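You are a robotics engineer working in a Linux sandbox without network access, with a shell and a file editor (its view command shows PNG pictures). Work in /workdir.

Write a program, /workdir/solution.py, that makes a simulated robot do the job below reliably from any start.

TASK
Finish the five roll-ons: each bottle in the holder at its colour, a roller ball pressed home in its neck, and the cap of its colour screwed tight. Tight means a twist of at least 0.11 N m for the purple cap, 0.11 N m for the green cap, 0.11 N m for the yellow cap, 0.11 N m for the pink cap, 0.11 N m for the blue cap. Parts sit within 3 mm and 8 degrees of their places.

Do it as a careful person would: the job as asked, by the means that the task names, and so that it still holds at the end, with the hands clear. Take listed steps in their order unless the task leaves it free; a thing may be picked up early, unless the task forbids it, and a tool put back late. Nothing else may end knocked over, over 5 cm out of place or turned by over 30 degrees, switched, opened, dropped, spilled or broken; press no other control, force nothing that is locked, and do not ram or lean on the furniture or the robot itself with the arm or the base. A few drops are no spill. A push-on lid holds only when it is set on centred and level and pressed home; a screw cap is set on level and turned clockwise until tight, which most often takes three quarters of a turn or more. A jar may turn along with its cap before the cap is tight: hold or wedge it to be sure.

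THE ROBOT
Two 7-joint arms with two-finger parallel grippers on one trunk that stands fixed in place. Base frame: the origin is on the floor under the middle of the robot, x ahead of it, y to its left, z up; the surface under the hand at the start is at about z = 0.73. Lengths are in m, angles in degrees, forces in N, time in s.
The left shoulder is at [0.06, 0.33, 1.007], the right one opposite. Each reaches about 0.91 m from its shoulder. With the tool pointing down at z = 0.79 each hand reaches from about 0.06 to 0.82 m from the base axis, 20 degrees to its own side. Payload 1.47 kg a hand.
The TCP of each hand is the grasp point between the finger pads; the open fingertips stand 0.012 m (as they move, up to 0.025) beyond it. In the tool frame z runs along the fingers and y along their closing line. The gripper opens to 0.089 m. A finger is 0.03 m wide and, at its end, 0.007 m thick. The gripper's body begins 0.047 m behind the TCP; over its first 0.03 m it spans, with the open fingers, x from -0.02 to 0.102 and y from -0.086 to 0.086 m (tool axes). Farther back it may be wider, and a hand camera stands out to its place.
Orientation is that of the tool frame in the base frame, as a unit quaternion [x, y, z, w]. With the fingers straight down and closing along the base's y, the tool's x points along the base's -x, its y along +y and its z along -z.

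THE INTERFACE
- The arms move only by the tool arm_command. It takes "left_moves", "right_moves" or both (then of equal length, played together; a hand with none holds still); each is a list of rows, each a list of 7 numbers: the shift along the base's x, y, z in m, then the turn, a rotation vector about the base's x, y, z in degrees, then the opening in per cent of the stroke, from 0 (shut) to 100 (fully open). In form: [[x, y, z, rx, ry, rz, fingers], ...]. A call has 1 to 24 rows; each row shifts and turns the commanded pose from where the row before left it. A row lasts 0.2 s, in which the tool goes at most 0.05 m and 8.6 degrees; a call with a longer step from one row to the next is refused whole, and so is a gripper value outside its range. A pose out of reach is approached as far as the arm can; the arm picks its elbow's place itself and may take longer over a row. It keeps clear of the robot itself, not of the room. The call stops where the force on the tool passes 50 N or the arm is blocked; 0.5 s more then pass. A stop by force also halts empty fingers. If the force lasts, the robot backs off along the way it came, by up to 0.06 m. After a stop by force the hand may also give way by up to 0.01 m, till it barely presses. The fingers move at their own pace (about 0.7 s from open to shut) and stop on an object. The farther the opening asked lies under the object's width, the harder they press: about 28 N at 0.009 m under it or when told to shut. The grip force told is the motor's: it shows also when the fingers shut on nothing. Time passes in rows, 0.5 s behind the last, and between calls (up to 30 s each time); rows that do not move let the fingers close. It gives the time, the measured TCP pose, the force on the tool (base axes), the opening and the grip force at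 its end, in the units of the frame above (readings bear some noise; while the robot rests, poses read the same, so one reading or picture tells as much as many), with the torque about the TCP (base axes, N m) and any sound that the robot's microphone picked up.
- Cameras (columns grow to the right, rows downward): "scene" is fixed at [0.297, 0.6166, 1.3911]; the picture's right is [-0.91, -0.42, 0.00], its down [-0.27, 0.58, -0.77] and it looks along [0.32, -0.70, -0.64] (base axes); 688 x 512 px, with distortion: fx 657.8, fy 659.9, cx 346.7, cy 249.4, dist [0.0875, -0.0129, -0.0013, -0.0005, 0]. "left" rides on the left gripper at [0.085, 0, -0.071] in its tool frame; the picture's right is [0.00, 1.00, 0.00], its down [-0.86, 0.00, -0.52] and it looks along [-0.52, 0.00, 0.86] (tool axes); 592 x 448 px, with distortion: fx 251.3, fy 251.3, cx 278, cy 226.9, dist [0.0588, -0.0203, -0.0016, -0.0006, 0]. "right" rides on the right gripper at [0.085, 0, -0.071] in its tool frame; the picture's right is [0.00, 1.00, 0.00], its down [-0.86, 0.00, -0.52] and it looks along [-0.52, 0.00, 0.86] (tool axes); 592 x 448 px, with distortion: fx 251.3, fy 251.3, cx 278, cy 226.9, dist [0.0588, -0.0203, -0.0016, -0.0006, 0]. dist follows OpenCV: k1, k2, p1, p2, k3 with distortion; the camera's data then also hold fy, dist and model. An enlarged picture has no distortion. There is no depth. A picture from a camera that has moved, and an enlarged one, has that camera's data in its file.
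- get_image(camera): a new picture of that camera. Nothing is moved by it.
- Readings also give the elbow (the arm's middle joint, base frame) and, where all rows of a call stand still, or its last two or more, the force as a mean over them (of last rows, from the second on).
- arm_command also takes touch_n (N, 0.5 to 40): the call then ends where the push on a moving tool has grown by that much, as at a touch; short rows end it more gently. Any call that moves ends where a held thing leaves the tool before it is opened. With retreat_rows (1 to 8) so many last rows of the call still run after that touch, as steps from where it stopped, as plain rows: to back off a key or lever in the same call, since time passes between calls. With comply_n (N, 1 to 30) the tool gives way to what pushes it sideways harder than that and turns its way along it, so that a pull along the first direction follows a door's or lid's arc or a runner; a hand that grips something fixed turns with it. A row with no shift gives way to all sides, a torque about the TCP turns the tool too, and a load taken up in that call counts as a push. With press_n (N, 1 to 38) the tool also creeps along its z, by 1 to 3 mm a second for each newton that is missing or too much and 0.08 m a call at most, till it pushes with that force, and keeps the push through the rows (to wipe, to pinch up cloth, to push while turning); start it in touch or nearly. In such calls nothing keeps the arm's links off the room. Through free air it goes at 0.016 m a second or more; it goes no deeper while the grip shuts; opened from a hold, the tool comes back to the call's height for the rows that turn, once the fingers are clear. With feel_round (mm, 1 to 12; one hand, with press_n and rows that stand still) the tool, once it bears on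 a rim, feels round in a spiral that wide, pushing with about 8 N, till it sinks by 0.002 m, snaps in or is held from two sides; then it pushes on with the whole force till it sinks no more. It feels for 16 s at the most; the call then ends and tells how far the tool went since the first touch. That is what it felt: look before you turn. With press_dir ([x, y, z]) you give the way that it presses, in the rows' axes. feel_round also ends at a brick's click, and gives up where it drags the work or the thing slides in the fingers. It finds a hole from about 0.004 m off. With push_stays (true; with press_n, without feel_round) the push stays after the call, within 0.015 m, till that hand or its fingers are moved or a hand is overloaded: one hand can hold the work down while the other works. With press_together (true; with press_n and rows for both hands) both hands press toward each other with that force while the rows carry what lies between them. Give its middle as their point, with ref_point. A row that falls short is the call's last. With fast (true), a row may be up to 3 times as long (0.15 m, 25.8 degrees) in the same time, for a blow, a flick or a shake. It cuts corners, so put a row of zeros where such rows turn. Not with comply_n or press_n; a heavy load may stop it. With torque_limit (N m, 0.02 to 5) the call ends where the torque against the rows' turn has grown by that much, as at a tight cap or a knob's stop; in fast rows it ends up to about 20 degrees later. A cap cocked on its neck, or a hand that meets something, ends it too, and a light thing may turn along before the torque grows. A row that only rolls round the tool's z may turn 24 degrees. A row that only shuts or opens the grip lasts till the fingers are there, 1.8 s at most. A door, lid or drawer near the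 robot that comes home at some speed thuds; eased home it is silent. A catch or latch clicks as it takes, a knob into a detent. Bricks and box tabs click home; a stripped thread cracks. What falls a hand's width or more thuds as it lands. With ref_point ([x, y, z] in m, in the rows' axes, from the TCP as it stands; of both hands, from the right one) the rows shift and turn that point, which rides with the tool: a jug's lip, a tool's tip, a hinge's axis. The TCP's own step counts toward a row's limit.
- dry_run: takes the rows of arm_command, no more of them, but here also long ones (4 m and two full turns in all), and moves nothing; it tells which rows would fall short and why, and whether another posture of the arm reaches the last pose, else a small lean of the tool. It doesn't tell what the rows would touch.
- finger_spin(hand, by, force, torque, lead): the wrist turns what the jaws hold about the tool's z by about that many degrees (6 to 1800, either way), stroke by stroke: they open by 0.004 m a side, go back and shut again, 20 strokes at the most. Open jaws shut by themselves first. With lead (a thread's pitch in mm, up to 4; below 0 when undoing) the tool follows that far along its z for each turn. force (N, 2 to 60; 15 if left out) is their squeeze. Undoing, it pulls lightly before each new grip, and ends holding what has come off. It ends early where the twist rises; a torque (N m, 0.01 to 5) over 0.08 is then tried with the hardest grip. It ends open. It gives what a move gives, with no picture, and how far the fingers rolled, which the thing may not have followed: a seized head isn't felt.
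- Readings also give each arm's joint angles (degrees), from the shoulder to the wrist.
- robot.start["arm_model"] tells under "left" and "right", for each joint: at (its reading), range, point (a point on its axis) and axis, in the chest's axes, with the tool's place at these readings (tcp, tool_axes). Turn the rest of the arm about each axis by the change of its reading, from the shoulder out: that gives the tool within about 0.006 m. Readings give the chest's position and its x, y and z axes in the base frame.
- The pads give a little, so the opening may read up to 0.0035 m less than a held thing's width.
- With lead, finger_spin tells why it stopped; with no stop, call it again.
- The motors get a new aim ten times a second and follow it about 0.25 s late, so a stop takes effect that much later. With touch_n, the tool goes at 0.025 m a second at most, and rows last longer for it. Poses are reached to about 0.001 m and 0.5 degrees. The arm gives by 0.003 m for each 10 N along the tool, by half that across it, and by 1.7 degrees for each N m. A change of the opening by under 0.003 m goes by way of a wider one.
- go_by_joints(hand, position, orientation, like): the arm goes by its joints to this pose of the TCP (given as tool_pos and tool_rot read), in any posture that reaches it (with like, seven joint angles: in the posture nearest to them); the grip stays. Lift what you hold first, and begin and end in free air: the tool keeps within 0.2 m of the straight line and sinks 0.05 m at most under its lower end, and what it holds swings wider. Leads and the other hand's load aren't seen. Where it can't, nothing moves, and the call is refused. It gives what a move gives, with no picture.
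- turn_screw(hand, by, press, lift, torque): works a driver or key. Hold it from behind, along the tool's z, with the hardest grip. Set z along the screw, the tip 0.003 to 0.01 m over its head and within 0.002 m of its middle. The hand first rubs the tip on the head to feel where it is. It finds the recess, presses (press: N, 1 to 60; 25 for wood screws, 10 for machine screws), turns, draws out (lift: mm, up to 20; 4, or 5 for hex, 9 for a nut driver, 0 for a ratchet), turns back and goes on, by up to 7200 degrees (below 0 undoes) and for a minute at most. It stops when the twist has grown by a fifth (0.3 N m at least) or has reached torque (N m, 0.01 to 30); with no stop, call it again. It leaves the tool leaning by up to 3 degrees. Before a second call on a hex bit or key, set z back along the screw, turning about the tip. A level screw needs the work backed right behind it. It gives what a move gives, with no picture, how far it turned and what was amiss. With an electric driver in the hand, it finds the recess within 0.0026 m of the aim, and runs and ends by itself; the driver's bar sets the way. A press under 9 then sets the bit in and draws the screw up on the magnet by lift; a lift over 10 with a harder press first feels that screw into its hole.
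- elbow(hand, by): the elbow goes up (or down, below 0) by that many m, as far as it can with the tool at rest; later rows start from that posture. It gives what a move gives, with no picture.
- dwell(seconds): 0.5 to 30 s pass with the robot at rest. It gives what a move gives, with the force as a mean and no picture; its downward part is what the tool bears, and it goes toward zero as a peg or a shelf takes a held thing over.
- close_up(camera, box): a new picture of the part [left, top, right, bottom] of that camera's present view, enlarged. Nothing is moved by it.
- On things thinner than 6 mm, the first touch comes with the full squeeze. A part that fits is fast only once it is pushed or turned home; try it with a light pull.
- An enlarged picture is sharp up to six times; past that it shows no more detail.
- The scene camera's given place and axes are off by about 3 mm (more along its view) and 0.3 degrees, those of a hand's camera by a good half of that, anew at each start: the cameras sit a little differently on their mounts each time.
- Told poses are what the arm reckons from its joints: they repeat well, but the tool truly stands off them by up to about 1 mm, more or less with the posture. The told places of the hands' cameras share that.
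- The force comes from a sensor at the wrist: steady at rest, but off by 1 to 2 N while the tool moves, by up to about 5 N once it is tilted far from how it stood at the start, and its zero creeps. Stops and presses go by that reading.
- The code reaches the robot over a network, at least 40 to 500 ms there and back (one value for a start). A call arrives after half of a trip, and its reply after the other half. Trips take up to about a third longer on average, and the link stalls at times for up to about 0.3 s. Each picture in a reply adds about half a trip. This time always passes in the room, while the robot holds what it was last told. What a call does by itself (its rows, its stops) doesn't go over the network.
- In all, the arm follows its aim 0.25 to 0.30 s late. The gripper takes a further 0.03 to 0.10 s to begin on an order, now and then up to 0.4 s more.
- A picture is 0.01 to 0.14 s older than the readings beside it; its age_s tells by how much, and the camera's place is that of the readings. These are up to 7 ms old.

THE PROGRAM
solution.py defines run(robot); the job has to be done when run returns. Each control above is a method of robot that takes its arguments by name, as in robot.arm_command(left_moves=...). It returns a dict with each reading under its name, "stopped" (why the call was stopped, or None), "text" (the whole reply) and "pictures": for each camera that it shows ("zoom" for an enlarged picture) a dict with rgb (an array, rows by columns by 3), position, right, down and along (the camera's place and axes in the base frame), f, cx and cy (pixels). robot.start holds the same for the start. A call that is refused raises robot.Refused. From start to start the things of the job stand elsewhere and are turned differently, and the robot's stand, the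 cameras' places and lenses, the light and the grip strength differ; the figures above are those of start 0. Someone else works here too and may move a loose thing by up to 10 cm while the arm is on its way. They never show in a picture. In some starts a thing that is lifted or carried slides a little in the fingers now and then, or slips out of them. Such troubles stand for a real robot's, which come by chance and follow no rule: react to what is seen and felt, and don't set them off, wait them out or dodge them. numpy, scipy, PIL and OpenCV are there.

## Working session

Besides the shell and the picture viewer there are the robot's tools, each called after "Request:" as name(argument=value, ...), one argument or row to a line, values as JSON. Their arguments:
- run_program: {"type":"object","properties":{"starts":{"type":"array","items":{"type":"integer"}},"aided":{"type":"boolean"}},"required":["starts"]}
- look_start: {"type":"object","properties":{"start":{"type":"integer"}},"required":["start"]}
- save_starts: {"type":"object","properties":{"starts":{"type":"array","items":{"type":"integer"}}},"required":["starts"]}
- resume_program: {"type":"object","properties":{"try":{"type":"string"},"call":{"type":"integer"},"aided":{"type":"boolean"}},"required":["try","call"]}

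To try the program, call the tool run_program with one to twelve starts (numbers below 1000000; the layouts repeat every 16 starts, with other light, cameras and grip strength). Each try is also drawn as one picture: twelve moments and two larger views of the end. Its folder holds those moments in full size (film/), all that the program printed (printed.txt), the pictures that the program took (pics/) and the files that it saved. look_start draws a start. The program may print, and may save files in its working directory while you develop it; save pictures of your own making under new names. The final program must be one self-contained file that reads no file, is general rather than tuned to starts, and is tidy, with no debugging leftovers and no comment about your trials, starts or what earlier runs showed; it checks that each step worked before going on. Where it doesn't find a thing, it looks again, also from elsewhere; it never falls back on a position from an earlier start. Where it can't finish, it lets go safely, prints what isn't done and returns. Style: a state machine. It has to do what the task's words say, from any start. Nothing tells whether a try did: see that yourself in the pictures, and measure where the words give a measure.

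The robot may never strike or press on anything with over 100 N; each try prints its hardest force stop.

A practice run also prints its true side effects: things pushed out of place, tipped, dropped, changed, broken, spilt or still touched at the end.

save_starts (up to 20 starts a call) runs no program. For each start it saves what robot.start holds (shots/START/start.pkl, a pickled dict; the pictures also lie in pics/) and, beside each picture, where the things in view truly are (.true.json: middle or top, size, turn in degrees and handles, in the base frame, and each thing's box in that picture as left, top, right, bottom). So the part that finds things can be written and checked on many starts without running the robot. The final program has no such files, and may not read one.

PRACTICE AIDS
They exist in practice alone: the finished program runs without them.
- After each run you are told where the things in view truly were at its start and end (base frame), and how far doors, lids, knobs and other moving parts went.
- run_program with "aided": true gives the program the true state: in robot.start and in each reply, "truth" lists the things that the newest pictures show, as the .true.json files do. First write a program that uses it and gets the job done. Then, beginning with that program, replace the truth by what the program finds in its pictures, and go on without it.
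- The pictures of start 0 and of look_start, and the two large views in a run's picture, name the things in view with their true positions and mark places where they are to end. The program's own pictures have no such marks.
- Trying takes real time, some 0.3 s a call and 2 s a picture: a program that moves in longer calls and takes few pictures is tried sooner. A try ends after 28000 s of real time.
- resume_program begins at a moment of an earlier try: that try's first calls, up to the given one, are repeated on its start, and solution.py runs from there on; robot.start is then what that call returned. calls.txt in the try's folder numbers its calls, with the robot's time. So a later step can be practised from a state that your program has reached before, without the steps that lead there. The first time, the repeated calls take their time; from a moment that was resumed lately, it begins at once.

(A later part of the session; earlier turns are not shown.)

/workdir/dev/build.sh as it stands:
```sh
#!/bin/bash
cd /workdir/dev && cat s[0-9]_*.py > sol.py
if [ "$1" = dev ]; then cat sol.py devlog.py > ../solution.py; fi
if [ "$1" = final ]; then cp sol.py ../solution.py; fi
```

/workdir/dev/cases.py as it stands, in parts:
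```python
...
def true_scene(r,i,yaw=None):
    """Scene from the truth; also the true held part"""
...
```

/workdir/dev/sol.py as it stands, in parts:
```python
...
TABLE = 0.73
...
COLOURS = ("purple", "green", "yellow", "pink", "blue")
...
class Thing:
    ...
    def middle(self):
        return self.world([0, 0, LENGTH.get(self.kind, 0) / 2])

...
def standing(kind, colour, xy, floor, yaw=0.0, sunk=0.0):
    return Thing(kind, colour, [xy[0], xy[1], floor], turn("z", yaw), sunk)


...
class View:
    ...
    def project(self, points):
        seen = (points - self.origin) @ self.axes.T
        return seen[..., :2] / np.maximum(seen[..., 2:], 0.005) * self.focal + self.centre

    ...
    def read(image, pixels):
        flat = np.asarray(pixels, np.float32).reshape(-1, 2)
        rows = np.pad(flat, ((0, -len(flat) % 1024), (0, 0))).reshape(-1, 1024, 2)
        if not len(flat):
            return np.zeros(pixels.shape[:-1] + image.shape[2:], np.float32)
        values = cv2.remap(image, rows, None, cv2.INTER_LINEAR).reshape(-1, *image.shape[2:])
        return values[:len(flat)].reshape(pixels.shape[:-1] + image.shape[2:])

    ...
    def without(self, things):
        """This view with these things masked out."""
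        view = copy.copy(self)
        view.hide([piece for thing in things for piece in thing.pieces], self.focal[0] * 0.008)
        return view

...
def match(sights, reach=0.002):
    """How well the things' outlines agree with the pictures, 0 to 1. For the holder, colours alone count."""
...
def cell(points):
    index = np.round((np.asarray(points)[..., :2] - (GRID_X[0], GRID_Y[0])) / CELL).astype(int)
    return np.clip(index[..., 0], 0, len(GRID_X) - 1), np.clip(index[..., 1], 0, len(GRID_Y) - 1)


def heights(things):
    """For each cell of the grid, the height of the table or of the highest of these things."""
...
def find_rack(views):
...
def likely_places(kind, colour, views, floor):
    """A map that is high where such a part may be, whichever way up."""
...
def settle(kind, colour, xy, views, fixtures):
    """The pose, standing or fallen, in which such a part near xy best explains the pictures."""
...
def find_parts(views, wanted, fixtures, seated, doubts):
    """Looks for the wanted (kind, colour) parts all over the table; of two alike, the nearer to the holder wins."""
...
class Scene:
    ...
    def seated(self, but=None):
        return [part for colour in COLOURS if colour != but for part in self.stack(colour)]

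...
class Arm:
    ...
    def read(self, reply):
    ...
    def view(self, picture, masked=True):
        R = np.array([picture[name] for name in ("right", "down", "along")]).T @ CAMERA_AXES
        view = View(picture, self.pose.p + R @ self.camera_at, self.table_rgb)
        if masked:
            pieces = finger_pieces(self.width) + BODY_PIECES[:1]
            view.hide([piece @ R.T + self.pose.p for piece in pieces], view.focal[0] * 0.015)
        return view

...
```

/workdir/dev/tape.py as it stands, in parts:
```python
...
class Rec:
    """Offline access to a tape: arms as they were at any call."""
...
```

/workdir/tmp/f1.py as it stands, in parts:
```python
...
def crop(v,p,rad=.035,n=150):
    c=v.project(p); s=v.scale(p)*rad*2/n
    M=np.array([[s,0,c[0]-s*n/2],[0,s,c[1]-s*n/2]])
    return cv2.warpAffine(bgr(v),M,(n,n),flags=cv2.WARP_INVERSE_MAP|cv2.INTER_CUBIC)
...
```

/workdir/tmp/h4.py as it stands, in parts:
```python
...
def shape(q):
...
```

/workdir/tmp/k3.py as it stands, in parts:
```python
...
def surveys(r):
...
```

Request:
run_program(
  starts=[64,65,68,70,73,74,75,79],
  aided=true,
)

```text
start 64: the program ran to its end; ended at 1791 s after 771 calls; force stops 0; side effects: none; picture: runs/021_start64/film.png
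truly, at the start (base frame, m): bottle holder middle [0.626, 0.008, 0.746], turned -84.0 degrees; purple bottle middle [0.512, 0.257, 0.766], turned 12.0 degrees; green bottle middle [0.76, 0.149, 0.766], turned -21.0 degrees; yellow bottle middle [0.611, 0.298, 0.766], turned 4.0 degrees; pink bottle middle [0.381, 0.098, 0.766], turned 137.0 degrees; blue bottle middle [0.721, 0.22, 0.766], turned 87.0 degrees; roller ball middle [0.733, 0.147, 0.738], turned 152.0 degrees; purple cap middle [0.625, -0.272, 0.747], turned 103.0 degrees; roller ball middle [0.791, 0.031, 0.743], turned -69.0 degrees; green cap middle [0.576, -0.205, 0.747], turned 19.0 degrees; roller ball middle [0.796, -0.026, 0.743], turned -120.0 degrees; yellow cap middle [0.537, -0.022, 0.747], turned 162.0 degrees; roller ball middle [0.736, -0.067, 0.75], turned 93.0 degrees; pink cap middle [0.648, -0.217, 0.747], turned 123.0 degrees; roller ball middle [0.738, -0.108, 0.75], turned 93.0 degrees; blue cap middle [0.461, -0.255, 0.747], turned 59.0 degrees
truly, at the end (base frame, m): bottle holder middle [0.626, 0.008, 0.746], turned -84.0 degrees; purple bottle middle [0.613, 0.123, 0.778], turned 7.0 degrees; green bottle middle [0.62, 0.065, 0.778], turned -85.0 degrees; yellow bottle middle [0.626, 0.007, 0.778], turned -84.0 degrees; pink bottle middle [0.632, -0.05, 0.778], turned 98.0 degrees; blue bottle middle [0.638, -0.108, 0.778], turned 4.0 degrees; purple cap middle [0.613, 0.123, 0.818], turned 148.0 degrees; green cap middle [0.62, 0.065, 0.819], turned 51.0 degrees; yellow cap middle [0.626, 0.007, 0.818], turned -180.0 degrees; pink cap middle [0.632, -0.05, 0.818], turned 155.0 degrees; blue cap middle [0.638, -0.108, 0.818], turned 64.0 degrees; blue peg middle [0.39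, -0.678, 0.754], turned 90.0 degrees; thumb nut middle [0.55, 0.475, 0.737], turned 90.0 degrees; thumb nut middle [0.55, 0.417, 0.737], turned 90.0 degrees; peg strip middle [0.48, -0.678, 0.74], turned -90.0 degrees; thumb nut middle [0.606, 0.475, 0.737], turned 90.0 degrees
carry: the purple bottle is no longer in the fingers
carry: the roller ball is no longer in the fingers
carry: the roller ball is no longer in the fingers
approach: the left arm does not get to its place
carry: the blue cap is no longer in the fingers
check: the blue stack has 3 parts, not 2
5 of 5 roll-ons are finished.

start 65: the program ran to its end; ended at 2293 s after 980 calls; force stops 0; side effects: none; picture: runs/021_start65/film.png
truly, at the start (base frame, m): bottle holder middle [0.549, 0.063, 0.746], turned -92.0 degrees; purple bottle middle [0.486, 0.373, 0.766], turned 128.0 degrees; green bottle middle [0.682, 0.226, 0.766], turned 60.0 degrees; yellow bottle middle [0.797, 0.3, 0.766], turned 50.0 degrees; pink bottle middle [0.474, 0.287, 0.766], turned 15.0 degrees; blue bottle middle [0.618, 0.271, 0.766], turned 171.0 degrees; roller ball middle [0.73, 0.178, 0.738], turned 127.0 degrees; purple cap middle [0.677, -0.219, 0.747], turned -91.0 degrees; roller ball middle [0.737, 0.117, 0.743], turned -132.0 degrees; green cap middle [0.664, -0.108, 0.747], turned 15.0 degrees; roller ball middle [0.72, 0.004, 0.743], turned 61.0 degrees; yellow cap middle [0.55, -0.164, 0.747], turned -150.0 degrees; roller ball middle [0.623, -0.016, 0.743], turned -28.0 degrees; pink cap middle [0.602, -0.136, 0.747], turned -9.0 degrees; roller ball middle [0.735, -0.048, 0.743], turned 85.0 degrees; blue cap middle [0.377, -0.188, 0.747], turned -108.0 degrees
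truly, at the end (base frame, m): bottle holder middle [0.549, 0.063, 0.746], turned -92.0 degrees; purple bottle middle [0.552, 0.179, 0.778], turned -3.0 degrees; green bottle middle [0.55, 0.121, 0.778], turned 89.0 degrees; yellow bottle middle [0.549, 0.048, 0.782], turned -2.0 degrees; pink bottle middle [0.547, 0.004, 0.778], turned -92.0 degrees; blue bottle middle [0.545, -0.053, 0.778], turned 179.0 degrees; purple cap middle [0.552, 0.179, 0.818], turned -62.0 degrees; green cap middle [0.55, 0.121, 0.818], turned 59.0 degrees; yellow cap middle [0.55, -0.164, 0.747], turned -150.0 degrees; roller ball middle [0.596, -0.034, 0.738], turned 177.0 degrees; pink cap middle [0.547, 0.004, 0.819], turned 7.0 degrees; blue cap middle [0.545, -0.053, 0.818], turned -106.0 degrees; blue peg middle [0.34, -0.628, 0.754], turned 90.0 degrees; thumb nut middle [0.5, 0.467, 0.737], turned 90.0 degrees; thumb nut middle [0.5, 0.525, 0.737], turned 90.0 degrees; peg strip middle [0.43, -0.628, 0.74], turned -90.0 degrees
carry: the green bottle is no longer in the fingers
carry: the roller ball is no longer in the fingers
check: the yellow stack has 2 parts, not 1
seat: the left arm was stopped on its way: stopped in row 1 (left hand): the held thing left the tool; the commanded pose is now the measured one
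carry: the roller ball is no longer in the fingers
seat: the roller ball does not go in
approach: the roller ball is not where it was
approach: the roller ball is not where it was
carry: the roller ball is no longer in the fingers
approach: the roller ball is not where it was
seat: the roller ball does not go in
choose: there is no way to take the roller ball
choose: there is no way to take the roller ball
seat: the pink cap does not go in
Not done: the yellow roll-on (no ball, no cap).
4 of 5 roll-ons are finished.

start 68: the program ran to its end; ended at 1143 s after 454 calls; force stops 0; side effects: none; picture: runs/021_start68/film.png
truly, at the start (base frame, m): bottle holder middle [0.457, -0.01, 0.746], turned 121.0 degrees; purple bottle middle [0.609, 0.191, 0.766], turned -25.0 degrees; green bottle middle [0.681, 0.155, 0.766], turned 179.0 degrees; yellow bottle middle [0.598, 0.289, 0.766], turned -168.0 degrees; pink bottle middle [0.501, 0.215, 0.766], turned 79.0 degrees; blue bottle middle [0.625, 0.09, 0.766], turned 84.0 degrees; roller ball middle [0.722, 0.08, 0.743], turned 70.0 degrees; purple cap middle [0.681, -0.279, 0.747], turned 61.0 degrees; roller ball middle [0.735, 0.003, 0.743], turned 81.0 degrees; green cap middle [0.583, -0.263, 0.747], turned 131.0 degrees; roller ball middle [0.724, -0.047, 0.743], turned 58.0 degrees; yellow cap middle [0.425, -0.249, 0.747], turned 11.0 degrees; roller ball middle [0.727, -0.132, 0.743], turned 79.0 degrees; pink cap middle [0.73, -0.245, 0.747], turned 176.0 degrees; roller ball middle [0.631, -0.22, 0.743], turned -165.0 degrees; blue cap middle [0.514, -0.253, 0.747], turned -160.0 degrees
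truly, at the end (base frame, m): bottle holder middle [0.457, -0.01, 0.746], turned 121.0 degrees; purple bottle middle [0.517, -0.11, 0.778], turned -59.0 degrees; green bottle middle [0.487, -0.06, 0.778], turned 121.0 degrees; yellow bottle middle [0.458, -0.01, 0.778], turned 120.0 degrees; pink bottle middle [0.428, 0.04, 0.778], turned 28.0 degrees; blue bottle middle [0.398, 0.09, 0.778], turned 30.0 degrees; roller ball middle [0.517, -0.11, 0.818], turned 36.0 degrees; purple cap middle [0.517, -0.11, 0.818], turned -163.0 degrees; roller ball middle [0.398, 0.09, 0.818], turned 95.0 degrees; green cap middle [0.487, -0.06, 0.818], turned 163.0 degrees; roller ball middle [0.458, -0.01, 0.818], turned 103.0 degrees; yellow cap middle [0.458, -0.01, 0.818], turned 40.0 degrees; pink cap middle [0.428, 0.04, 0.818], turned -97.0 degrees; blue cap middle [0.398, 0.09, 0.818], turned -131.0 degrees; thumb nut middle [0.5, 0.425, 0.737], turned 90.0 degrees; thumb nut middle [0.5, 0.367, 0.737], turned 90.0 degrees
5 of 5 roll-ons are finished.

start 70: the program ran to its end; ended at 1703 s after 758 calls; force stops 0; side effects: none; picture: runs/021_start70/film.png
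truly, at the start (base frame, m): bottle holder middle [0.563, 0.023, 0.746], turned 60.0 degrees; purple bottle middle [0.539, 0.307, 0.766], turned 18.0 degrees; green bottle middle [0.781, 0.224, 0.766], turned 64.0 degrees; yellow bottle middle [0.683, 0.352, 0.766], turned -155.0 degrees; pink bottle middle [0.626, 0.284, 0.766], turned 148.0 degrees; blue bottle middle [0.682, 0.249, 0.766], turned 113.0 degrees; roller ball middle [0.827, 0.007, 0.743], turned 115.0 degrees; purple cap middle [0.757, -0.332, 0.747], turned -77.0 degrees; roller ball middle [0.706, -0.088, 0.743], turned -4.0 degrees; green cap middle [0.653, -0.233, 0.747], turned 101.0 degrees; roller ball middle [0.702, 0.038, 0.743], turned -74.0 degrees; yellow cap middle [0.626, -0.163, 0.747], turned -70.0 degrees; roller ball middle [0.724, -0.053, 0.743], turned 177.0 degrees; pink cap middle [0.729, -0.266, 0.747], turned 75.0 degrees; roller ball middle [0.837, -0.094, 0.743], turned 60.0 degrees; blue cap middle [0.532, -0.215, 0.747], turned 72.0 degrees
truly, at the end (base frame, m): bottle holder middle [0.563, 0.023, 0.746], turned 60.0 degrees; purple bottle middle [0.506, -0.077, 0.778], turned -29.0 degrees; green bottle middle [0.535, -0.027, 0.778], turned -31.0 degrees; yellow bottle middle [0.563, 0.023, 0.778], turned 150.0 degrees; pink bottle middle [0.592, 0.074, 0.778], turned -118.0 degrees; blue bottle middle [0.621, 0.124, 0.778], turned 62.0 degrees; purple cap middle [0.506, -0.077, 0.818], turned -46.0 degrees; green cap middle [0.535, -0.027, 0.818], turned 114.0 degrees; yellow cap middle [0.563, 0.023, 0.818], turned -46.0 degrees; pink cap middle [0.592, 0.074, 0.818], turned 107.0 degrees; blue cap middle [0.621, 0.124, 0.818], turned 103.0 degrees; blue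 peg middle [0.44, -0.678, 0.754], turned 90.0 degrees; thumb nut middle [0.6, 0.475, 0.737], turned 90.0 degrees; thumb nut middle [0.6, 0.417, 0.737], turned 90.0 degrees; peg strip middle [0.53, -0.678, 0.74], turned -90.0 degrees; thumb nut middle [0.656, 0.475, 0.737], turned 90.0 degrees
carry: the purple bottle is no longer in the fingers
check: the purple stack has 1 parts, not 0
carry: the roller ball is no longer in the fingers
carry: the roller ball is no longer in the fingers
check: the purple stack has 2 parts, not 1
grasp: the fingers did not shut on the roller ball
carry: the roller ball is no longer in the fingers
carry: the yellow cap is no longer in the fingers
5 of 5 roll-ons are finished.

start 73: the program ran to its end; ended at 2369 s after 1088 calls; force stops 0; side effects: none; picture: runs/021_start73/film.png
truly, at the start (base frame, m): bottle holder middle [0.472, 0.004, 0.746], turned -57.0 degrees; purple bottle middle [0.543, 0.357, 0.766], turned -124.0 degrees; green bottle middle [0.573, 0.205, 0.766], turned 129.0 degrees; yellow bottle middle [0.676, 0.146, 0.766], turned -25.0 degrees; pink bottle middle [0.476, 0.197, 0.766], turned -176.0 degrees; blue bottle middle [0.561, 0.277, 0.766], turned 87.0 degrees; roller ball middle [0.616, 0.126, 0.743], turned -42.0 degrees; purple cap middle [0.594, -0.352, 0.747], turned -11.0 degrees; roller ball middle [0.665, -0.003, 0.75], turned 88.0 degrees; green cap middle [0.607, -0.223, 0.747], turned 22.0 degrees; roller ball middle [0.719, -0.012, 0.743], turned -121.0 degrees; yellow cap middle [0.532, -0.214, 0.747], turned -44.0 degrees; roller ball middle [0.722, -0.067, 0.743], turned 7.0 degrees; pink cap middle [0.658, -0.232, 0.747], turned -88.0 degrees; roller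 ball middle [0.713, -0.123, 0.743], turned 7.0 degrees; blue cap middle [0.657, -0.316, 0.747], turned 131.0 degrees
truly, at the end (base frame, m): bottle holder middle [0.472, 0.004, 0.746], turned -57.0 degrees; purple bottle middle [0.409, 0.101, 0.778], turned -147.0 degrees; green bottle middle [0.44, 0.053, 0.778], turned 123.0 degrees; yellow bottle middle [0.472, 0.004, 0.778], turned -57.0 degrees; pink bottle middle [0.504, -0.044, 0.778], turned 122.0 degrees; blue bottle middle [0.535, -0.093, 0.778], turned 31.0 degrees; roller ball middle [0.616, 0.126, 0.743], turned -42.0 degrees; purple cap middle [0.409, 0.101, 0.818], turned 48.0 degrees; green cap middle [0.44, 0.053, 0.818], turned 52.0 degrees; roller ball middle [0.535, -0.093, 0.818], turned -94.0 degrees; yellow cap middle [0.532, -0.214, 0.747], turned -44.0 degrees; pink cap middle [0.504, -0.044, 0.818], turned -75.0 degrees; blue cap middle [0.535, -0.093, 0.818], turned 150.0 degrees; thumb nut middle [0.5, 0.475, 0.737], turned 90.0 degrees; thumb nut middle [0.5, 0.417, 0.737], turned 90.0 degrees; blue peg middle [0.34, -0.678, 0.754], turned 90.0 degrees
carry: the yellow bottle is no longer in the fingers
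choose: there is no way to take the yellow bottle
choose: no bottle for the yellow roll-on is to be seen
check: the yellow stack has 2 parts, not 0
check: the yellow stack has 1 parts, not 2
check: the yellow stack has 2 parts, not 1
check: the yellow stack has 1 parts, not 2
check: the yellow stack has 2 parts, not 1
check: the yellow stack has 1 parts, not 2
check: the yellow stack has 2 parts, not 1
check: the yellow stack has 1 parts, not 2
check: the yellow stack has 2 parts, not 1
check: the yellow stack has 1 parts, not 2
check: the yellow stack has 2 parts, not 1
check: the yellow stack has 1 parts, not 2
check: the yellow stack has 2 parts, not 1
check: the yellow stack has 1 parts, not 2
check: the yellow stack has 2 parts, not 1
check: the yellow stack has 1 parts, not 2
check: the yellow stack has 2 parts, not 1
check: the yellow stack has 1 parts, not 2
check: the yellow stack has 2 parts, not 1
check: the yellow stack has 1 parts, not 2
check: the yellow stack has 2 parts, not 1
check: the yellow stack has 1 parts, not 2
check: the yellow stack has 2 parts, not 1
carry: the blue cap is no longer in the fingers
grasp: the fingers did not shut on the blue cap
Not done: the yellow roll-on (no cap, the ball is loose).
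4 of 5 roll-ons are finished.

start 74: the program ran to its end; ended at 1708 s after 774 calls; force stops 0; side effects: none; picture: runs/021_start74/film.png
truly, at the start (base frame, m): bottle holder middle [0.459, -0.019, 0.746], turned -4.0 degrees; purple bottle middle [0.648, 0.199, 0.766], turned -119.0 degrees; green bottle middle [0.691, 0.148, 0.766], turned 96.0 degrees; yellow bottle middle [0.818, 0.206, 0.766], turned 39.0 degrees; pink bottle middle [0.452, 0.118, 0.766], turned 65.0 degrees; blue bottle middle [0.521, 0.17, 0.766], turned 45.0 degrees; roller ball middle [0.669, 0.109, 0.738], turned 173.0 degrees; purple cap middle [0.553, -0.197, 0.747], turned 93.0 degrees; roller ball middle [0.741, 0.057, 0.743], turned -77.0 degrees; green cap middle [0.482, -0.139, 0.747], turned -100.0 degrees; roller ball middle [0.677, -0.063, 0.75], turned 91.0 degrees; yellow cap middle [0.392, -0.254, 0.747], turned 150.0 degrees; roller ball middle [0.538, -0.117, 0.743], turned -108.0 degrees; pink cap middle [0.668, -0.267, 0.747], turned 105.0 degrees; roller ball middle [0.568, -0.304, 0.743], turned 164.0 degrees; blue cap middle [0.538, -0.244, 0.747], turned -176.0 degrees
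truly, at the end (base frame, m): bottle holder middle [0.46, -0.019, 0.746], turned -4.0 degrees; purple bottle middle [0.344, -0.01, 0.778], turned -94.0 degrees; green bottle middle [0.402, -0.014, 0.778], turned 86.0 degrees; yellow bottle middle [0.46, -0.019, 0.778], turned 84.0 degrees; pink bottle middle [0.517, -0.023, 0.778], turned -4.0 degrees; blue bottle middle [0.575, -0.027, 0.778], turned 86.0 degrees; purple cap middle [0.344, -0.01, 0.818], turned 93.0 degrees; roller ball middle [0.402, -0.014, 0.819], turned -104.0 degrees; green cap middle [0.402, -0.014, 0.818], turned -92.0 degrees; yellow cap middle [0.46, -0.019, 0.819], turned -178.0 degrees; pink cap middle [0.517, -0.023, 0.818], turned 133.0 degrees; blue cap middle [0.575, -0.027, 0.818], turned -161.0 degrees; thumb nut middle [0.5, 0.425, 0.737], turned 90.0 degrees; thumb nut middle [0.5, 0.367, 0.737], turned 90.0 degrees; thumb nut middle [0.556, 0.425, 0.737], turned 90.0 degrees; blue peg middle [0.34, -0.728, 0.754], turned 90.0 degrees
carry: the blue bottle is no longer in the fingers
carry: the blue bottle is no longer in the fingers
carry: the roller ball is no longer in the fingers
5 of 5 roll-ons are finished.

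start 75: the program ran to its end; ended at 1770 s after 741 calls; force stops 0; side effects: none; picture: runs/021_start75/film.png
truly, at the start (base frame, m): bottle holder middle [0.445, 0.124, 0.746], turned 89.0 degrees; purple bottle middle [0.56, 0.341, 0.766], turned 165.0 degrees; green bottle middle [0.686, 0.347, 0.766], turned 97.0 degrees; yellow bottle middle [0.592, 0.491, 0.766], turned 40.0 degrees; pink bottle middle [0.37, 0.373, 0.766], turned -120.0 degrees; blue bottle middle [0.501, 0.43, 0.766], turned -63.0 degrees; roller ball middle [0.664, 0.297, 0.743], turned -34.0 degrees; purple cap middle [0.52, -0.096, 0.747], turned 51.0 degrees; roller ball middle [0.567, 0.195, 0.75], turned 100.0 degrees; green cap middle [0.68, 0.004, 0.747], turned 93.0 degrees; roller ball middle [0.574, 0.154, 0.75], turned 100.0 degrees; yellow cap middle [0.602, -0.022, 0.747], turned -173.0 degrees; roller ball middle [0.582, 0.113, 0.75], turned 100.0 degrees; pink cap middle [0.616, -0.071, 0.747], turned -34.0 degrees; roller ball middle [0.593, 0.006, 0.738], turned -129.0 degrees; blue cap middle [0.375, -0.097, 0.747], turned 108.0 degrees
truly, at the end (base frame, m): bottle holder middle [0.445, 0.124, 0.746], turned 89.0 degrees; purple bottle middle [0.443, 0.008, 0.778], turned 87.0 degrees; green bottle middle [0.444, 0.066, 0.778], turned 89.0 degrees; yellow bottle middle [0.445, 0.124, 0.778], turned -92.0 degrees; pink bottle middle [0.446, 0.182, 0.778], turned 178.0 degrees; blue bottle middle [0.448, 0.24, 0.778], turned -90.0 degrees; purple cap middle [0.443, 0.008, 0.818], turned 49.0 degrees; green cap middle [0.479, 0.056, 0.779], turned 85.0 degrees; roller ball middle [0.444, 0.066, 0.818], turned 131.0 degrees;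 yellow cap middle [0.445, 0.124, 0.818], turned -159.0 degrees; pink cap middle [0.446, 0.182, 0.818], turned -5.0 degrees; blue cap middle [0.448, 0.24, 0.818], turned 155.0 degrees; blue peg middle [0.34, -0.528, 0.754], turned 90.0 degrees; peg strip middle [0.43, -0.528, 0.74], turned -90.0 degrees; thumb nut middle [0.5, 0.567, 0.737], turned 90.0 degrees; thumb nut middle [0.5, 0.625, 0.737], turned 90.0 degrees
carry: the roller ball is no longer in the fingers
carry: the green cap is no longer in the fingers
approach: the green cap is not where it was
approach: the green cap is not where it was
choose: no cap for the green roll-on is to be seen
approach: the green cap is not where it was
approach: the green cap is not where it was
choose: no cap for the green roll-on is to be seen
approach: the green cap is not where it was
approach: the green cap is not where it was
Not done: the green roll-on (no cap).
4 of 5 roll-ons are finished.

start 79: the program ran to its end; ended at 1395 s after 615 calls; force stops 0; side effects: none; picture: runs/021_start79/film.png
truly, at the start (base frame, m): bottle holder middle [0.61, -0.034, 0.746], turned -88.0 degrees; purple bottle middle [0.732, 0.198, 0.766], turned 27.0 degrees; green bottle middle [0.782, 0.285, 0.766], turned -12.0 degrees; yellow bottle middle [0.616, 0.253, 0.766], turned 148.0 degrees; pink bottle middle [0.437, 0.139, 0.766], turned 142.0 degrees; blue bottle middle [0.62, 0.167, 0.766], turned -128.0 degrees; roller ball middle [0.745, 0.142, 0.743], turned -59.0 degrees; purple cap middle [0.669, -0.312, 0.747], turned -97.0 degrees; roller ball middle [0.762, 0.086, 0.743], turned -76.0 degrees; green cap middle [0.705, -0.206, 0.747], turned -89.0 degrees; roller ball middle [0.787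, 0.037, 0.743], turned -96.0 degrees; yellow cap middle [0.49, -0.146, 0.747], turned 111.0 degrees; roller ball middle [0.706, -0.067, 0.75], turned 91.0 degrees; pink cap middle [0.78, -0.157, 0.747], turned -90.0 degrees; roller ball middle [0.707, -0.109, 0.75], turned 91.0 degrees; blue cap middle [0.484, -0.316, 0.747], turned -70.0 degrees
truly, at the end (base frame, m): bottle holder middle [0.61, -0.034, 0.746], turned -88.0 degrees; purple bottle middle [0.606, 0.082, 0.778], turned 2.0 degrees; green bottle middle [0.608, 0.024, 0.778], turned -88.0 degrees; yellow bottle middle [0.61, -0.033, 0.778], turned 90.0 degrees; pink bottle middle [0.612, -0.092, 0.778], turned 91.0 degrees; blue bottle middle [0.613, -0.15, 0.778], turned -178.0 degrees; roller ball middle [0.608, 0.024, 0.818], turned -73.0 degrees; purple cap middle [0.669, -0.312, 0.747], turned -97.0 degrees; roller ball middle [0.613, -0.15, 0.818], turned -104.0 degrees; green cap middle [0.608, 0.024, 0.818], turned -74.0 degrees; roller ball middle [0.612, -0.092, 0.818], turned -110.0 degrees; yellow cap middle [0.61, -0.033, 0.819], turned 113.0 degrees; roller ball middle [0.661, -0.049, 0.743], turned 99.0 degrees; pink cap middle [0.612, -0.092, 0.818], turned -75.0 degrees; roller ball middle [0.61, -0.033, 0.818], turned 59.0 degrees; blue cap middle [0.613, -0.15, 0.818], turned 65.0 degrees
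carry: the roller ball is no longer in the fingers
choose: there is no way to take the roller ball
approach: the roller ball is not where it was
approach: the roller ball is not where it was
choose: there is no way to take the roller ball
choose: there is no way to take the roller ball
choose: no ball for the purple roll-on is to be seen
approach: the roller ball is not where it was
approach: the roller ball is not where it was
Not done: the purple roll-on (no ball, no cap).
4 of 5 roll-ons are finished.
```

```bash
cd /workdir && dev/build.sh final
```

```text
(no output)
```

```bash
cd /workdir && cmp dev/sol.py solution.py && echo "clean build in place"; grep -n "CHAOS\|count\|!!\|PRESS\|yellow bottle" runs/021_start73/dev.txt | cut -c1-170 | sed -n 1,42p; echo; grep -n "CHAOS\|!!\|roller ball \[" runs/021_start79/dev.txt | grep -v "held\|seated" | cut -c1-170 | sed -n 6,50p; grep -A12 "CHAOS retake" runs/021_start68/dev.txt | cut -c1-190
```

```text
clean build in place
17:[  31   53.1]      yellow bottle [0.6766 0.1469 0.766 ] yaw -21 tilt 0.0 score 0.73 | err [0.6 0.9 0. ] true yaw -25 tilt 0
40:[  56  111.8]     count 1 [0.91, 0.0, 0.02]
59:[  82  158.4]     count 1 [0.82, 0.01, 0.0]
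61:[  82  158.4] PLAN yellow bottle left cost 0.0 grip [0.6766 0.1469 0.7918] -21/0 open 0.045 -> yellow [0.4718 0.0039 0.8034] -57/0
63:[  86  164.9]     refit yellow bottle [0.676  0.1461 0.766 ] yaw 65 tilt 0.0 score 0.93 | err [0.  0.1 0. ] true yaw -25 tilt 0
66:[  91  178.9] CHAOS drop yellow bottle 1.0 [0.4713 0.0044 0.9141]
82:[ 114  218.6]      yellow bottle [0.8051 0.6104 0.766 ] yaw 63 tilt 0.0 score 0.41 | err [324.1 604.4 -24. ] true yaw -58 tilt 17
88:[ 118  234.2]     count 0 [0.11, 0.15, 0.04]
106:[ 144  280.4]     count 1 [0.66, 0.04, 0.0]
125:[ 169  321.6]     count 1 [0.79, 0.0, 0.0]
127:[ 169  321.6]   !! Trouble there is no way to take the yellow bottle
141:[ 188  357.3]   !! Trouble no bottle for the yellow roll-on is to be seen
158:[ 210  411.0]     count 2 [0.33, 0.45, 0.06]
159:[ 210  411.0]   !! Trouble the yellow stack has 2 parts, not 0
176:[ 234  457.8]     count 1 [0.19, 0.15, 0.03]
178:[ 238  463.7]     count 1 [0.44, 0.16, 0.11]
179:[ 238  463.7]   !! Trouble the yellow stack has 1 parts, not 2
196:[ 261  510.5]     count 2 [0.34, 0.47, 0.05]
197:[ 261  510.5]   !! Trouble the yellow stack has 2 parts, not 1
213:[ 284  556.3]     count 0 [0.17, 0.15, 0.03]
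215:[ 288  562.5]     count 1 [0.37, 0.13, 0.08]
216:[ 288  562.5]   !! Trouble the yellow stack has 1 parts, not 2
232:[ 310  606.8]     count 2 [0.33, 0.45, 0.06]
233:[ 310  606.8]   !! Trouble the yellow stack has 2 parts, not 1
249:[ 333  652.5]     count 0 [0.17, 0.15, 0.03]
251:[ 337  658.7]     count 1 [0.38, 0.11, 0.08]
252:[ 337  658.7]   !! Trouble the yellow stack has 1 parts, not 2
268:[ 359  704.1]     count 2 [0.33, 0.46, 0.06]
269:[ 359  704.1]   !! Trouble the yellow stack has 2 parts, not 1
285:[ 382  749.5]     count 1 [0.19, 0.15, 0.03]
287:[ 386  755.6]     count 1 [0.43, 0.18, 0.1]
288:[ 386  755.6]   !! Trouble the yellow stack has 1 parts, not 2
305:[ 409  803.5]     count 2 [0.32, 0.47, 0.05]
306:[ 409  803.5]   !! Trouble the yellow stack has 2 parts, not 1
322:[ 432  851.3]     count 0 [0.16, 0.15, 0.03]
324:[ 436  857.5]     count 1 [0.44, 0.25, 0.11]
325:[ 436  857.5]   !! Trouble the yellow stack has 1 parts, not 2
341:[ 458  902.9]     count 2 [0.34, 0.47, 0.05]
342:[ 458  902.9]   !! Trouble the yellow stack has 2 parts, not 1
357:[ 480  947.5]     count 0 [0.16, 0.15, 0.03]
359:[ 484  953.5]     count 1 [0.43, 0.17, 0.11]
360:[ 484  953.5]   !! Trouble the yellow stack has 1 parts, not 2

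121:[ 163  275.3]     refit roller ball [ 0.7062 -0.1086  0.75  ] yaw 0 tilt 0.0 score 0.97 | err [-0.8  0.4 -0. ] true yaw 91 tilt 0
139:[ 184  309.8]     refit roller ball [ 0.7046 -0.0661  0.75  ] yaw 0 tilt 0.0 score 0.98 | err [-0.4  0.9 -0. ] true yaw 90 tilt 0
142:[ 189  322.0] CHAOS drop roller ball 0.24 [ 0.6778 -0.0455  0.8911]
149:[ 212  357.8]      roller ball [0.7865 0.0386 0.743 ] yaw 0 tilt 0.0 score 0.94 | err [-0.5  1.6  0. ] true yaw -96 tilt 0
150:[ 212  357.8]      roller ball [0.7616 0.0875 0.743 ] yaw 0 tilt 0.0 score 0.88 | err [-0.4  1.5  0. ] true yaw -76 tilt 0
151:[ 212  357.8]      roller ball [0.744  0.1424 0.743 ] yaw 0 tilt 0.0 score 0.84 | err [-1.   0.4  0. ] true yaw -59 tilt 0
152:[ 212  357.8]      roller ball [0.9051 0.6067 0.7384] yaw -84 tilt 97.0 score 0.70 | err [160.1 464.7  -4.6] true yaw -59 tilt 0
164:[ 220  376.2]     refit roller ball [0.7442 0.1418 0.743 ] yaw 0 tilt 0.0 score 0.96 | err [-0.8 -0.2  0. ] true yaw -59 tilt 0
182:[ 241  411.4]     refit roller ball [0.7617 0.0859 0.743 ] yaw 0 tilt 0.0 score 0.98 | err [-0.3 -0.1  0. ] true yaw -76 tilt 0
200:[ 264  461.5]     refit roller ball [0.7861 0.0367 0.743 ] yaw 0 tilt 0.0 score 0.98 | err [-0.9 -0.3  0. ] true yaw -96 tilt 0
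216:[ 282  497.8]   !! Trouble there is no way to take the roller ball
221:[ 302  531.7]      roller ball [0.6763 0.4168 0.7384] yaw -40 tilt 97.0 score 0.65 | err [ 68.3 392.8 -79.6] true yaw -73 tilt 0
229:[ 306  544.5]     refit roller ball [0.6773 0.4123 0.7384] yaw 129 tilt 97.0 score 0.50 | err [ 69.3 388.3 -79.6] true yaw -73 tilt 0
230:[ 306  544.5]   !! Trouble the roller ball is not where it was
235:[ 325  576.4]      roller ball [0.7365 0.4174 0.7384] yaw 1 tilt 97.0 score 0.56 | err [128.5 393.4 -79.6] true yaw -73 tilt 0
244:[ 331  592.9]     refit roller ball [0.7319 0.4132 0.7384] yaw -101 tilt 97.0 score 0.51 | err [123.9 389.2 -79.6] true yaw -73 tilt 0
245:[ 331  592.9]   !! Trouble the roller ball is not where it was
250:[ 350  624.0]      roller ball [0.9048 0.5759 0.7384] yaw -79 tilt 97.0 score 0.62 | err [296.8 551.9 -79.6] true yaw -73 tilt 0
256:[ 350  624.0]   !! Trouble there is no way to take the roller ball
261:[ 368  658.5]      roller ball [0.839  0.6083 0.7384] yaw 119 tilt 97.0 score 0.57 | err [231.  584.3 -79.6] true yaw -73 tilt 0
267:[ 368  658.5]   !! Trouble there is no way to take the roller ball
277:[ 386  693.5]   !! Trouble no ball for the purple roll-on is to be seen
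284:[ 406  730.0]      roller ball [0.6689 0.4133 0.7384] yaw -100 tilt 97.0 score 0.55 | err [ 60.9 389.3 -79.6] true yaw -73 tilt 0
296:[ 414  746.4]     refit roller ball [0.6717 0.4146 0.743 ] yaw 0 tilt 0.0 score 0.47 | err [ 63.7 390.6 -75. ] true yaw -73 tilt 0
297:[ 414  746.4]   !! Trouble the roller ball is not where it was
302:[ 433  778.1]      roller ball [0.7323 0.415  0.7384] yaw -116 tilt 97.0 score 0.63 | err [124.3 391.  -79.6] true yaw -73 tilt 0
311:[ 440  799.9]     refit roller ball [0.7334 0.4128 0.7384] yaw 60 tilt 97.0 score 0.43 | err [125.4 388.8 -79.6] true yaw -73 tilt 0
312:[ 440  799.9]   !! Trouble the roller ball is not where it was
343:[ 484  927.3] CHAOS retake
[ 289  549.9] CHAOS retake
[ 289  549.9] RETAKE purple right
[ 291  553.4]     arm_command 5  [] [0.5178, -0.1104, 0.8397] [0.1, 0.0, 0.1] 0.0396
[ 292  614.1]     finger_spin  it has come off its thread and is still held ['fingers rolled: -831.0', 'strokes: 6'] [0.5174, -0.1099, 0.8513] [-0.2, -0.4, -0.2] 0.0252
[ 294  616.6] ALIGN purple right
[ 297  617.8]     held purple cap [ 0.5175 -0.109   0.8686] yaw -239 tilt 0.0 score 0.85 | err [ 0.5 -0.  -0.4] true yaw -160 tilt 0 in hand [-0.1 -0.  21.6] w 0.0252
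[ 297  617.8]      holder [ 0.4573 -0.0109  0.7297] yaw -239.0 score 0.76 | err [ 0.3 -0.9 -0.3] true yaw 121 tilt 0
[ 297  617.8]     seated roller ball [ 0.517  -0.11    0.8177] yaw -239 tilt 0.0 score 0.69 | err [-0.  -0.  -0.3] true yaw 38 tilt 1 off [-0.1  0.3  0. ]
[ 297  617.8] SEAT purple right
[ 299  622.1]     arm_command 5  [] [0.5171, -0.1105, 0.8593] [-0.1, -0.5, 0.0] 0.0252
[ 300  625.7]     arm_command 5 stopped in row 14 (right hand): the force on the tool changed by as much as was asked; the [] [0.5167, -0.1094, 0.8452] [-0.1, -0.5, 0.6] 0.0252
[ 300  625.7]     let go [-0.1  0.6  6. ] w 0.0252
[ 302  628.4] CHECK purple right
```

```bash
cd /workdir && python3 - <<'EOF'
import glob,re
n=0
for d in sorted(glob.glob('runs/01[1-9]_*')+glob.glob('runs/02*')):
    try: L=open(d+'/dev.txt').read().split('\n')
    except: continue
    if any(' END ' in l for l in L): n+=1
    for i,l in enumerate(L):
        if '!!' in l and ('left the tool' in l or 'no longer in' in l) and not any('CHAOS drop' in x for x in L[i-3:i]):
            st=[m[1] for x in L[:i] if (m:=re.match(r'\[.*?\] ([A-Z_]+) \w+ \w+$',x))][-1]
            p=[x for x in L[:i] if 'PLAN' in x][-1]; m=re.search(r'PLAN (\w+ \w+) \w+ cost \S+ grip \[(.*?)\] (\S+)',p)
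            nxt=[x for x in L[i:i+40] if re.match(r'\[.*?\] +'+m[1]+r' \[',x)]
            g=[float(v) for v in m[2].split()]
            def dist(x):
                q=[float(v) for v in re.search(r'\w \[(.*?)\]',x)[1].split()]; return ((q[0]-g[0])**2+(q[1]-g[1])**2)**.5
            b=min(nxt,key=dist) if nxt else ''
            print(d[5:],st,m[1],m[3],re.search(r'row \d+|no longer',l)[0],f'-> {dist(b):.3f} away' if b else '', re.search(r'tilt \S+',b)[0] if b else '')
print(n,'runs')
EOF
grep -n "CHAOS\|!!\|SEAT\|count\|PRESS\|RETAKE" runs/021_start65/dev.txt | cut -c1-150 | sed -n 12,50p
```

```text
011_start0 CARRY roller ball 96/-12 row 14 -> 0.345 away tilt 97.0
011_start0 GRASP roller ball 360/0 no longer -> 0.020 away tilt 97.0
011_start0 SURVEY roller ball 360/0 row 1 -> 0.020 away tilt 97.0
147:[ 195  406.9]     count 1 [0.66, 0.0, 0.0]
154:[ 204  432.8] CHAOS drop roller ball 1.0 [0.5488 0.063  0.8886]
172:[ 231  488.1]     count 2 [0.96, 0.59, 0.0]
173:[ 231  488.1]   !! Trouble the yellow stack has 2 parts, not 1
189:[ 254  539.3]     count 2 [0.98, 0.6, 0.0]
191:[ 254  539.3] PRESS yellow left
194:[ 259  552.1] RETAKE yellow left
200:[ 266  560.9] SEAT yellow left
202:[ 267  563.8]   !! Trouble the left arm was stopped on its way: stopped in row 1 (left hand): the held thing left the tool; the commanded pose is 
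220:[ 291  614.1]     count 1 [0.39, 0.09, 0.42]
232:[ 303  641.2] SEAT blue right
238:[ 312  658.1]     count 2 [0.79, 0.9, 0.0]
250:[ 324  684.2] SEAT purple right
256:[ 335  710.9]     count 2 [0.87, 0.85, 0.0]
263:[ 344  735.0] CHAOS drop roller ball 0.57 [0.6284 0.0889 0.8898]
279:[ 370  789.1]     count 1 [0.4, 0.09, 0.42]
302:[ 401  868.5] SEAT yellow left
305:[ 404  879.9]   !! Trouble the roller ball does not go in
325:[ 438  953.3]     count 1 [0.41, 0.14, 0.4]
337:[ 450  979.8] SEAT green right
343:[ 459  996.9]     count 2 [0.58, 0.9, 0.01]
348:[ 463 1005.1]   !! Trouble the roller ball is not where it was
364:[ 487 1058.9]   !! Trouble the roller ball is not where it was
383:[ 518 1135.5] CHAOS drop roller ball 0.0 [0.6196 0.0697 0.8776]
399:[ 544 1189.0]     count 1 [0.41, 0.14, 0.4]
404:[ 549 1203.2]   !! Trouble the roller ball is not where it was
450:[ 622 1375.5] SEAT pink right
468:[ 648 1431.8]   !! Trouble the roller ball does not go in
487:[ 682 1504.3]     count 1 [0.99, 0.06, 0.01]
499:[ 695 1535.0] SEAT pink right
505:[ 704 1551.0]     count 2 [0.69, 0.79, 0.0]
507:[ 704 1551.0] PRESS pink right
512:[ 713 1567.3]     count 2 [0.68, 0.87, 0.0]
514:[ 713 1567.3]   !! Trouble there is no way to take the roller ball
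525:[ 733 1608.4]   !! Trouble there is no way to take the roller ball
551:[ 770 1687.6] SEAT blue right
557:[ 779 1704.0]     count 3 [0.74, 0.04, 0.8]
565:[ 788 1767.8]     count 3 [0.74, 0.0, 0.89]
577:[ 800 1791.8] SEAT pink rightTraceback (most recent call last):
  File "<stdin>", line 10, in <module>
IndexError: list index out of range
```

```bash
cd /workdir && python3 - <<'EOF'
import glob,re
n=0
for d in sorted(glob.glob('runs/01[1-9]_*')+glob.glob('runs/02*')):
    try: L=open(d+'/dev.txt').read().split('\n')
    except: continue
    if any(' END ' in l for l in L): n+=1
    for i,l in enumerate(L):
        if '!!' in l and ('left the tool' in l or 'no longer in' in l) and not any('CHAOS drop' in x for x in L[i-3:i]):
            st=[m[1] for x in L[:i] if (m:=re.match(r'\[.*?\] ([A-Z_]+) \w+ \w+$',x))][-1]
            P=[x for x in L[:i] if 'PLAN' in x]
            if not P: continue
            m=re.search(r'PLAN (\w+ \w+) \w+ cost \S+ grip \[(.*?)\] (\S+)',P[-1])
            nxt=[x for x in L[i:i+25] if re.match(r'\[.*?\] +'+m[1]+r' \[',x)]
            g=[float(v) for v in m[2].split()]
            def dist(x):
                q=[float(v) for v in re.search(r'\w \[(.*?)\]',x)[1].split()]; return ((q[0]-g[0])**2+(q[1]-g[1])**2)**.5
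            b=min(nxt,key=dist) if nxt else ''
            print(d[5:],st,m[1],m[3],re.search(r'row \d+|no longer',l)[0],f'-> {dist(b):.3f} away' if b else '', re.search(r'tilt \S+',b)[0] if b else '')
print(n,'runs')
EOF
```

```text
011_start0 CARRY roller ball 96/-12 row 14 -> 0.345 away tilt 97.0
011_start0 GRASP roller ball 360/0 no longer -> 0.020 away tilt 97.0
011_start0 SURVEY roller ball 360/0 row 1 -> 0.020 away tilt 97.0
014_start8 GRASP green bottle -1/0 row 8  
014_start8 GRASP green bottle 0/0 row 7 -> 0.015 away tilt 90.0
016_start16 GRASP purple bottle 14/0 row 9 -> 0.101 away tilt 90.0
016_start23 GRASP yellow bottle -2/0 row 7 -> 0.008 away tilt 0.0
017_start20 GRASP yellow bottle 16/0 row 7 -> 0.007 away tilt 0.0
018_start34 GRASP roller ball 330/8 row 8 -> 0.004 away tilt 0.0
018_start42 GRASP purple bottle 333/0 row 9 -> 0.066 away tilt 90.0
018_start43 GRASP purple bottle 15/50 row 8 -> 0.022 away tilt 90.0
018_start46 GRASP roller ball 0/0 row 7 -> 0.001 away tilt 0.0
019_start52 GRASP pink bottle 81/8 row 8 -> 0.009 away tilt 0.0
020_start56 GRASP blue bottle 278/0 row 9 -> 0.059 away tilt 90.0
020_start56 GRASP blue bottle -12/12 row 7 -> 0.010 away tilt 90.0
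020_start63 GRASP yellow bottle -33/0 row 8 -> 0.066 away tilt 90.0
021_start65 SEAT roller ball 0/0 row 1 -> 0.098 away tilt 0.0
62 runs
```

```bash
cd /workdir && cat > tmp/k5.py <<'EOF'
import sys,time; sys.path.insert(0,'/workdir/dev'); sys.path.insert(0,'/workdir/tmp')
from cases import *
from k3 import surveys
r=Rec('021_start79'); S=surveys(r); ims=[]
for I,hp,hy in S[1:5]:
    V=[r.view(i) for i in I]; holder=standing('holder',list(COLOURS),hp,TABLE,hy); rack=find_rack(V); sc,_=true_scene(r,I[-1],hy); sc.holder=holder
    W=[v.without([holder]) for v in V]; fx=[holder,rack]; p=np.array([.661,-.049])
    for n,U in (('plain',V),('masked',W)):
        lp=likely_places('ball',None,U,heights(fx)); i,j=cell(p)
        f=settle('ball',None,p,U,fx)
        F=find_parts(U,[('ball',None)]*(4 if I[-1]<220 else 1),fx,sc.seated(),[])
        print(I[-1],n,'peak',lp[i-3:i+4,j-3:j+4].max().round(2),'settle',f.middle,f.lying,round(f.score,2),[(x.middle[:2].round(3).tolist(),round(float(x.score),2)) for x in F])
    if len(ims)<16:
      for v in V:
        c=v.project(np.r_[p,.743]).astype(int); im=cv2.copyMakeBorder(bgr(v),600,600,600,600,0)
        c=np.clip(c,-500,1000); crop=im[c[1]+565:c[1]+635,c[0]+565:c[0]+635]
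        ims.append(cv2.resize(crop,(210,210),interpolation=cv2.INTER_CUBIC) if crop.shape[:2]==(70,70) else np.zeros((210,210,3),np.uint8))
cv2.imwrite('tmp/a.png',np.vstack([np.hstack(ims[:8]),np.hstack(ims[8:16])]))
EOF
python3 tmp/k5.py
```

```text
212 plain peak 0.28 settle [ 0.6635 -0.047   0.743 ] False 0.63 [([0.786, 0.039], 0.94), ([0.762, 0.087], 0.88), ([0.744, 0.142], 0.84), ([0.905, 0.606], 0.7)]
212 masked peak 0.54 settle [ 0.6636 -0.047   0.743 ] False 0.75 [([0.786, 0.039], 0.94), ([0.762, 0.087], 0.88), ([0.744, 0.142], 0.84), ([0.664, -0.047], 0.75)]
302 plain peak 0.3 settle [ 0.6638 -0.0474  0.743 ] False 0.65 [([0.675, 0.418], 0.65)]
302 masked peak 0.57 settle [ 0.664  -0.0474  0.743 ] False 0.8 [([0.664, -0.047], 0.81)]
325 plain peak 0.25 settle [ 0.6643 -0.0471  0.743 ] False 0.61 [([0.673, 0.416], 0.62)]
325 masked peak 0.55 settle [ 0.6644 -0.047   0.743 ] False 0.76 [([0.664, -0.047], 0.76)]
350 plain peak 0.28 settle [ 0.6636 -0.0472  0.743 ] False 0.65 [([0.732, 0.414], 0.56)]
350 masked peak 0.55 settle [ 0.6637 -0.0472  0.743 ] False 0.78 [([0.664, -0.047], 0.78)]
```

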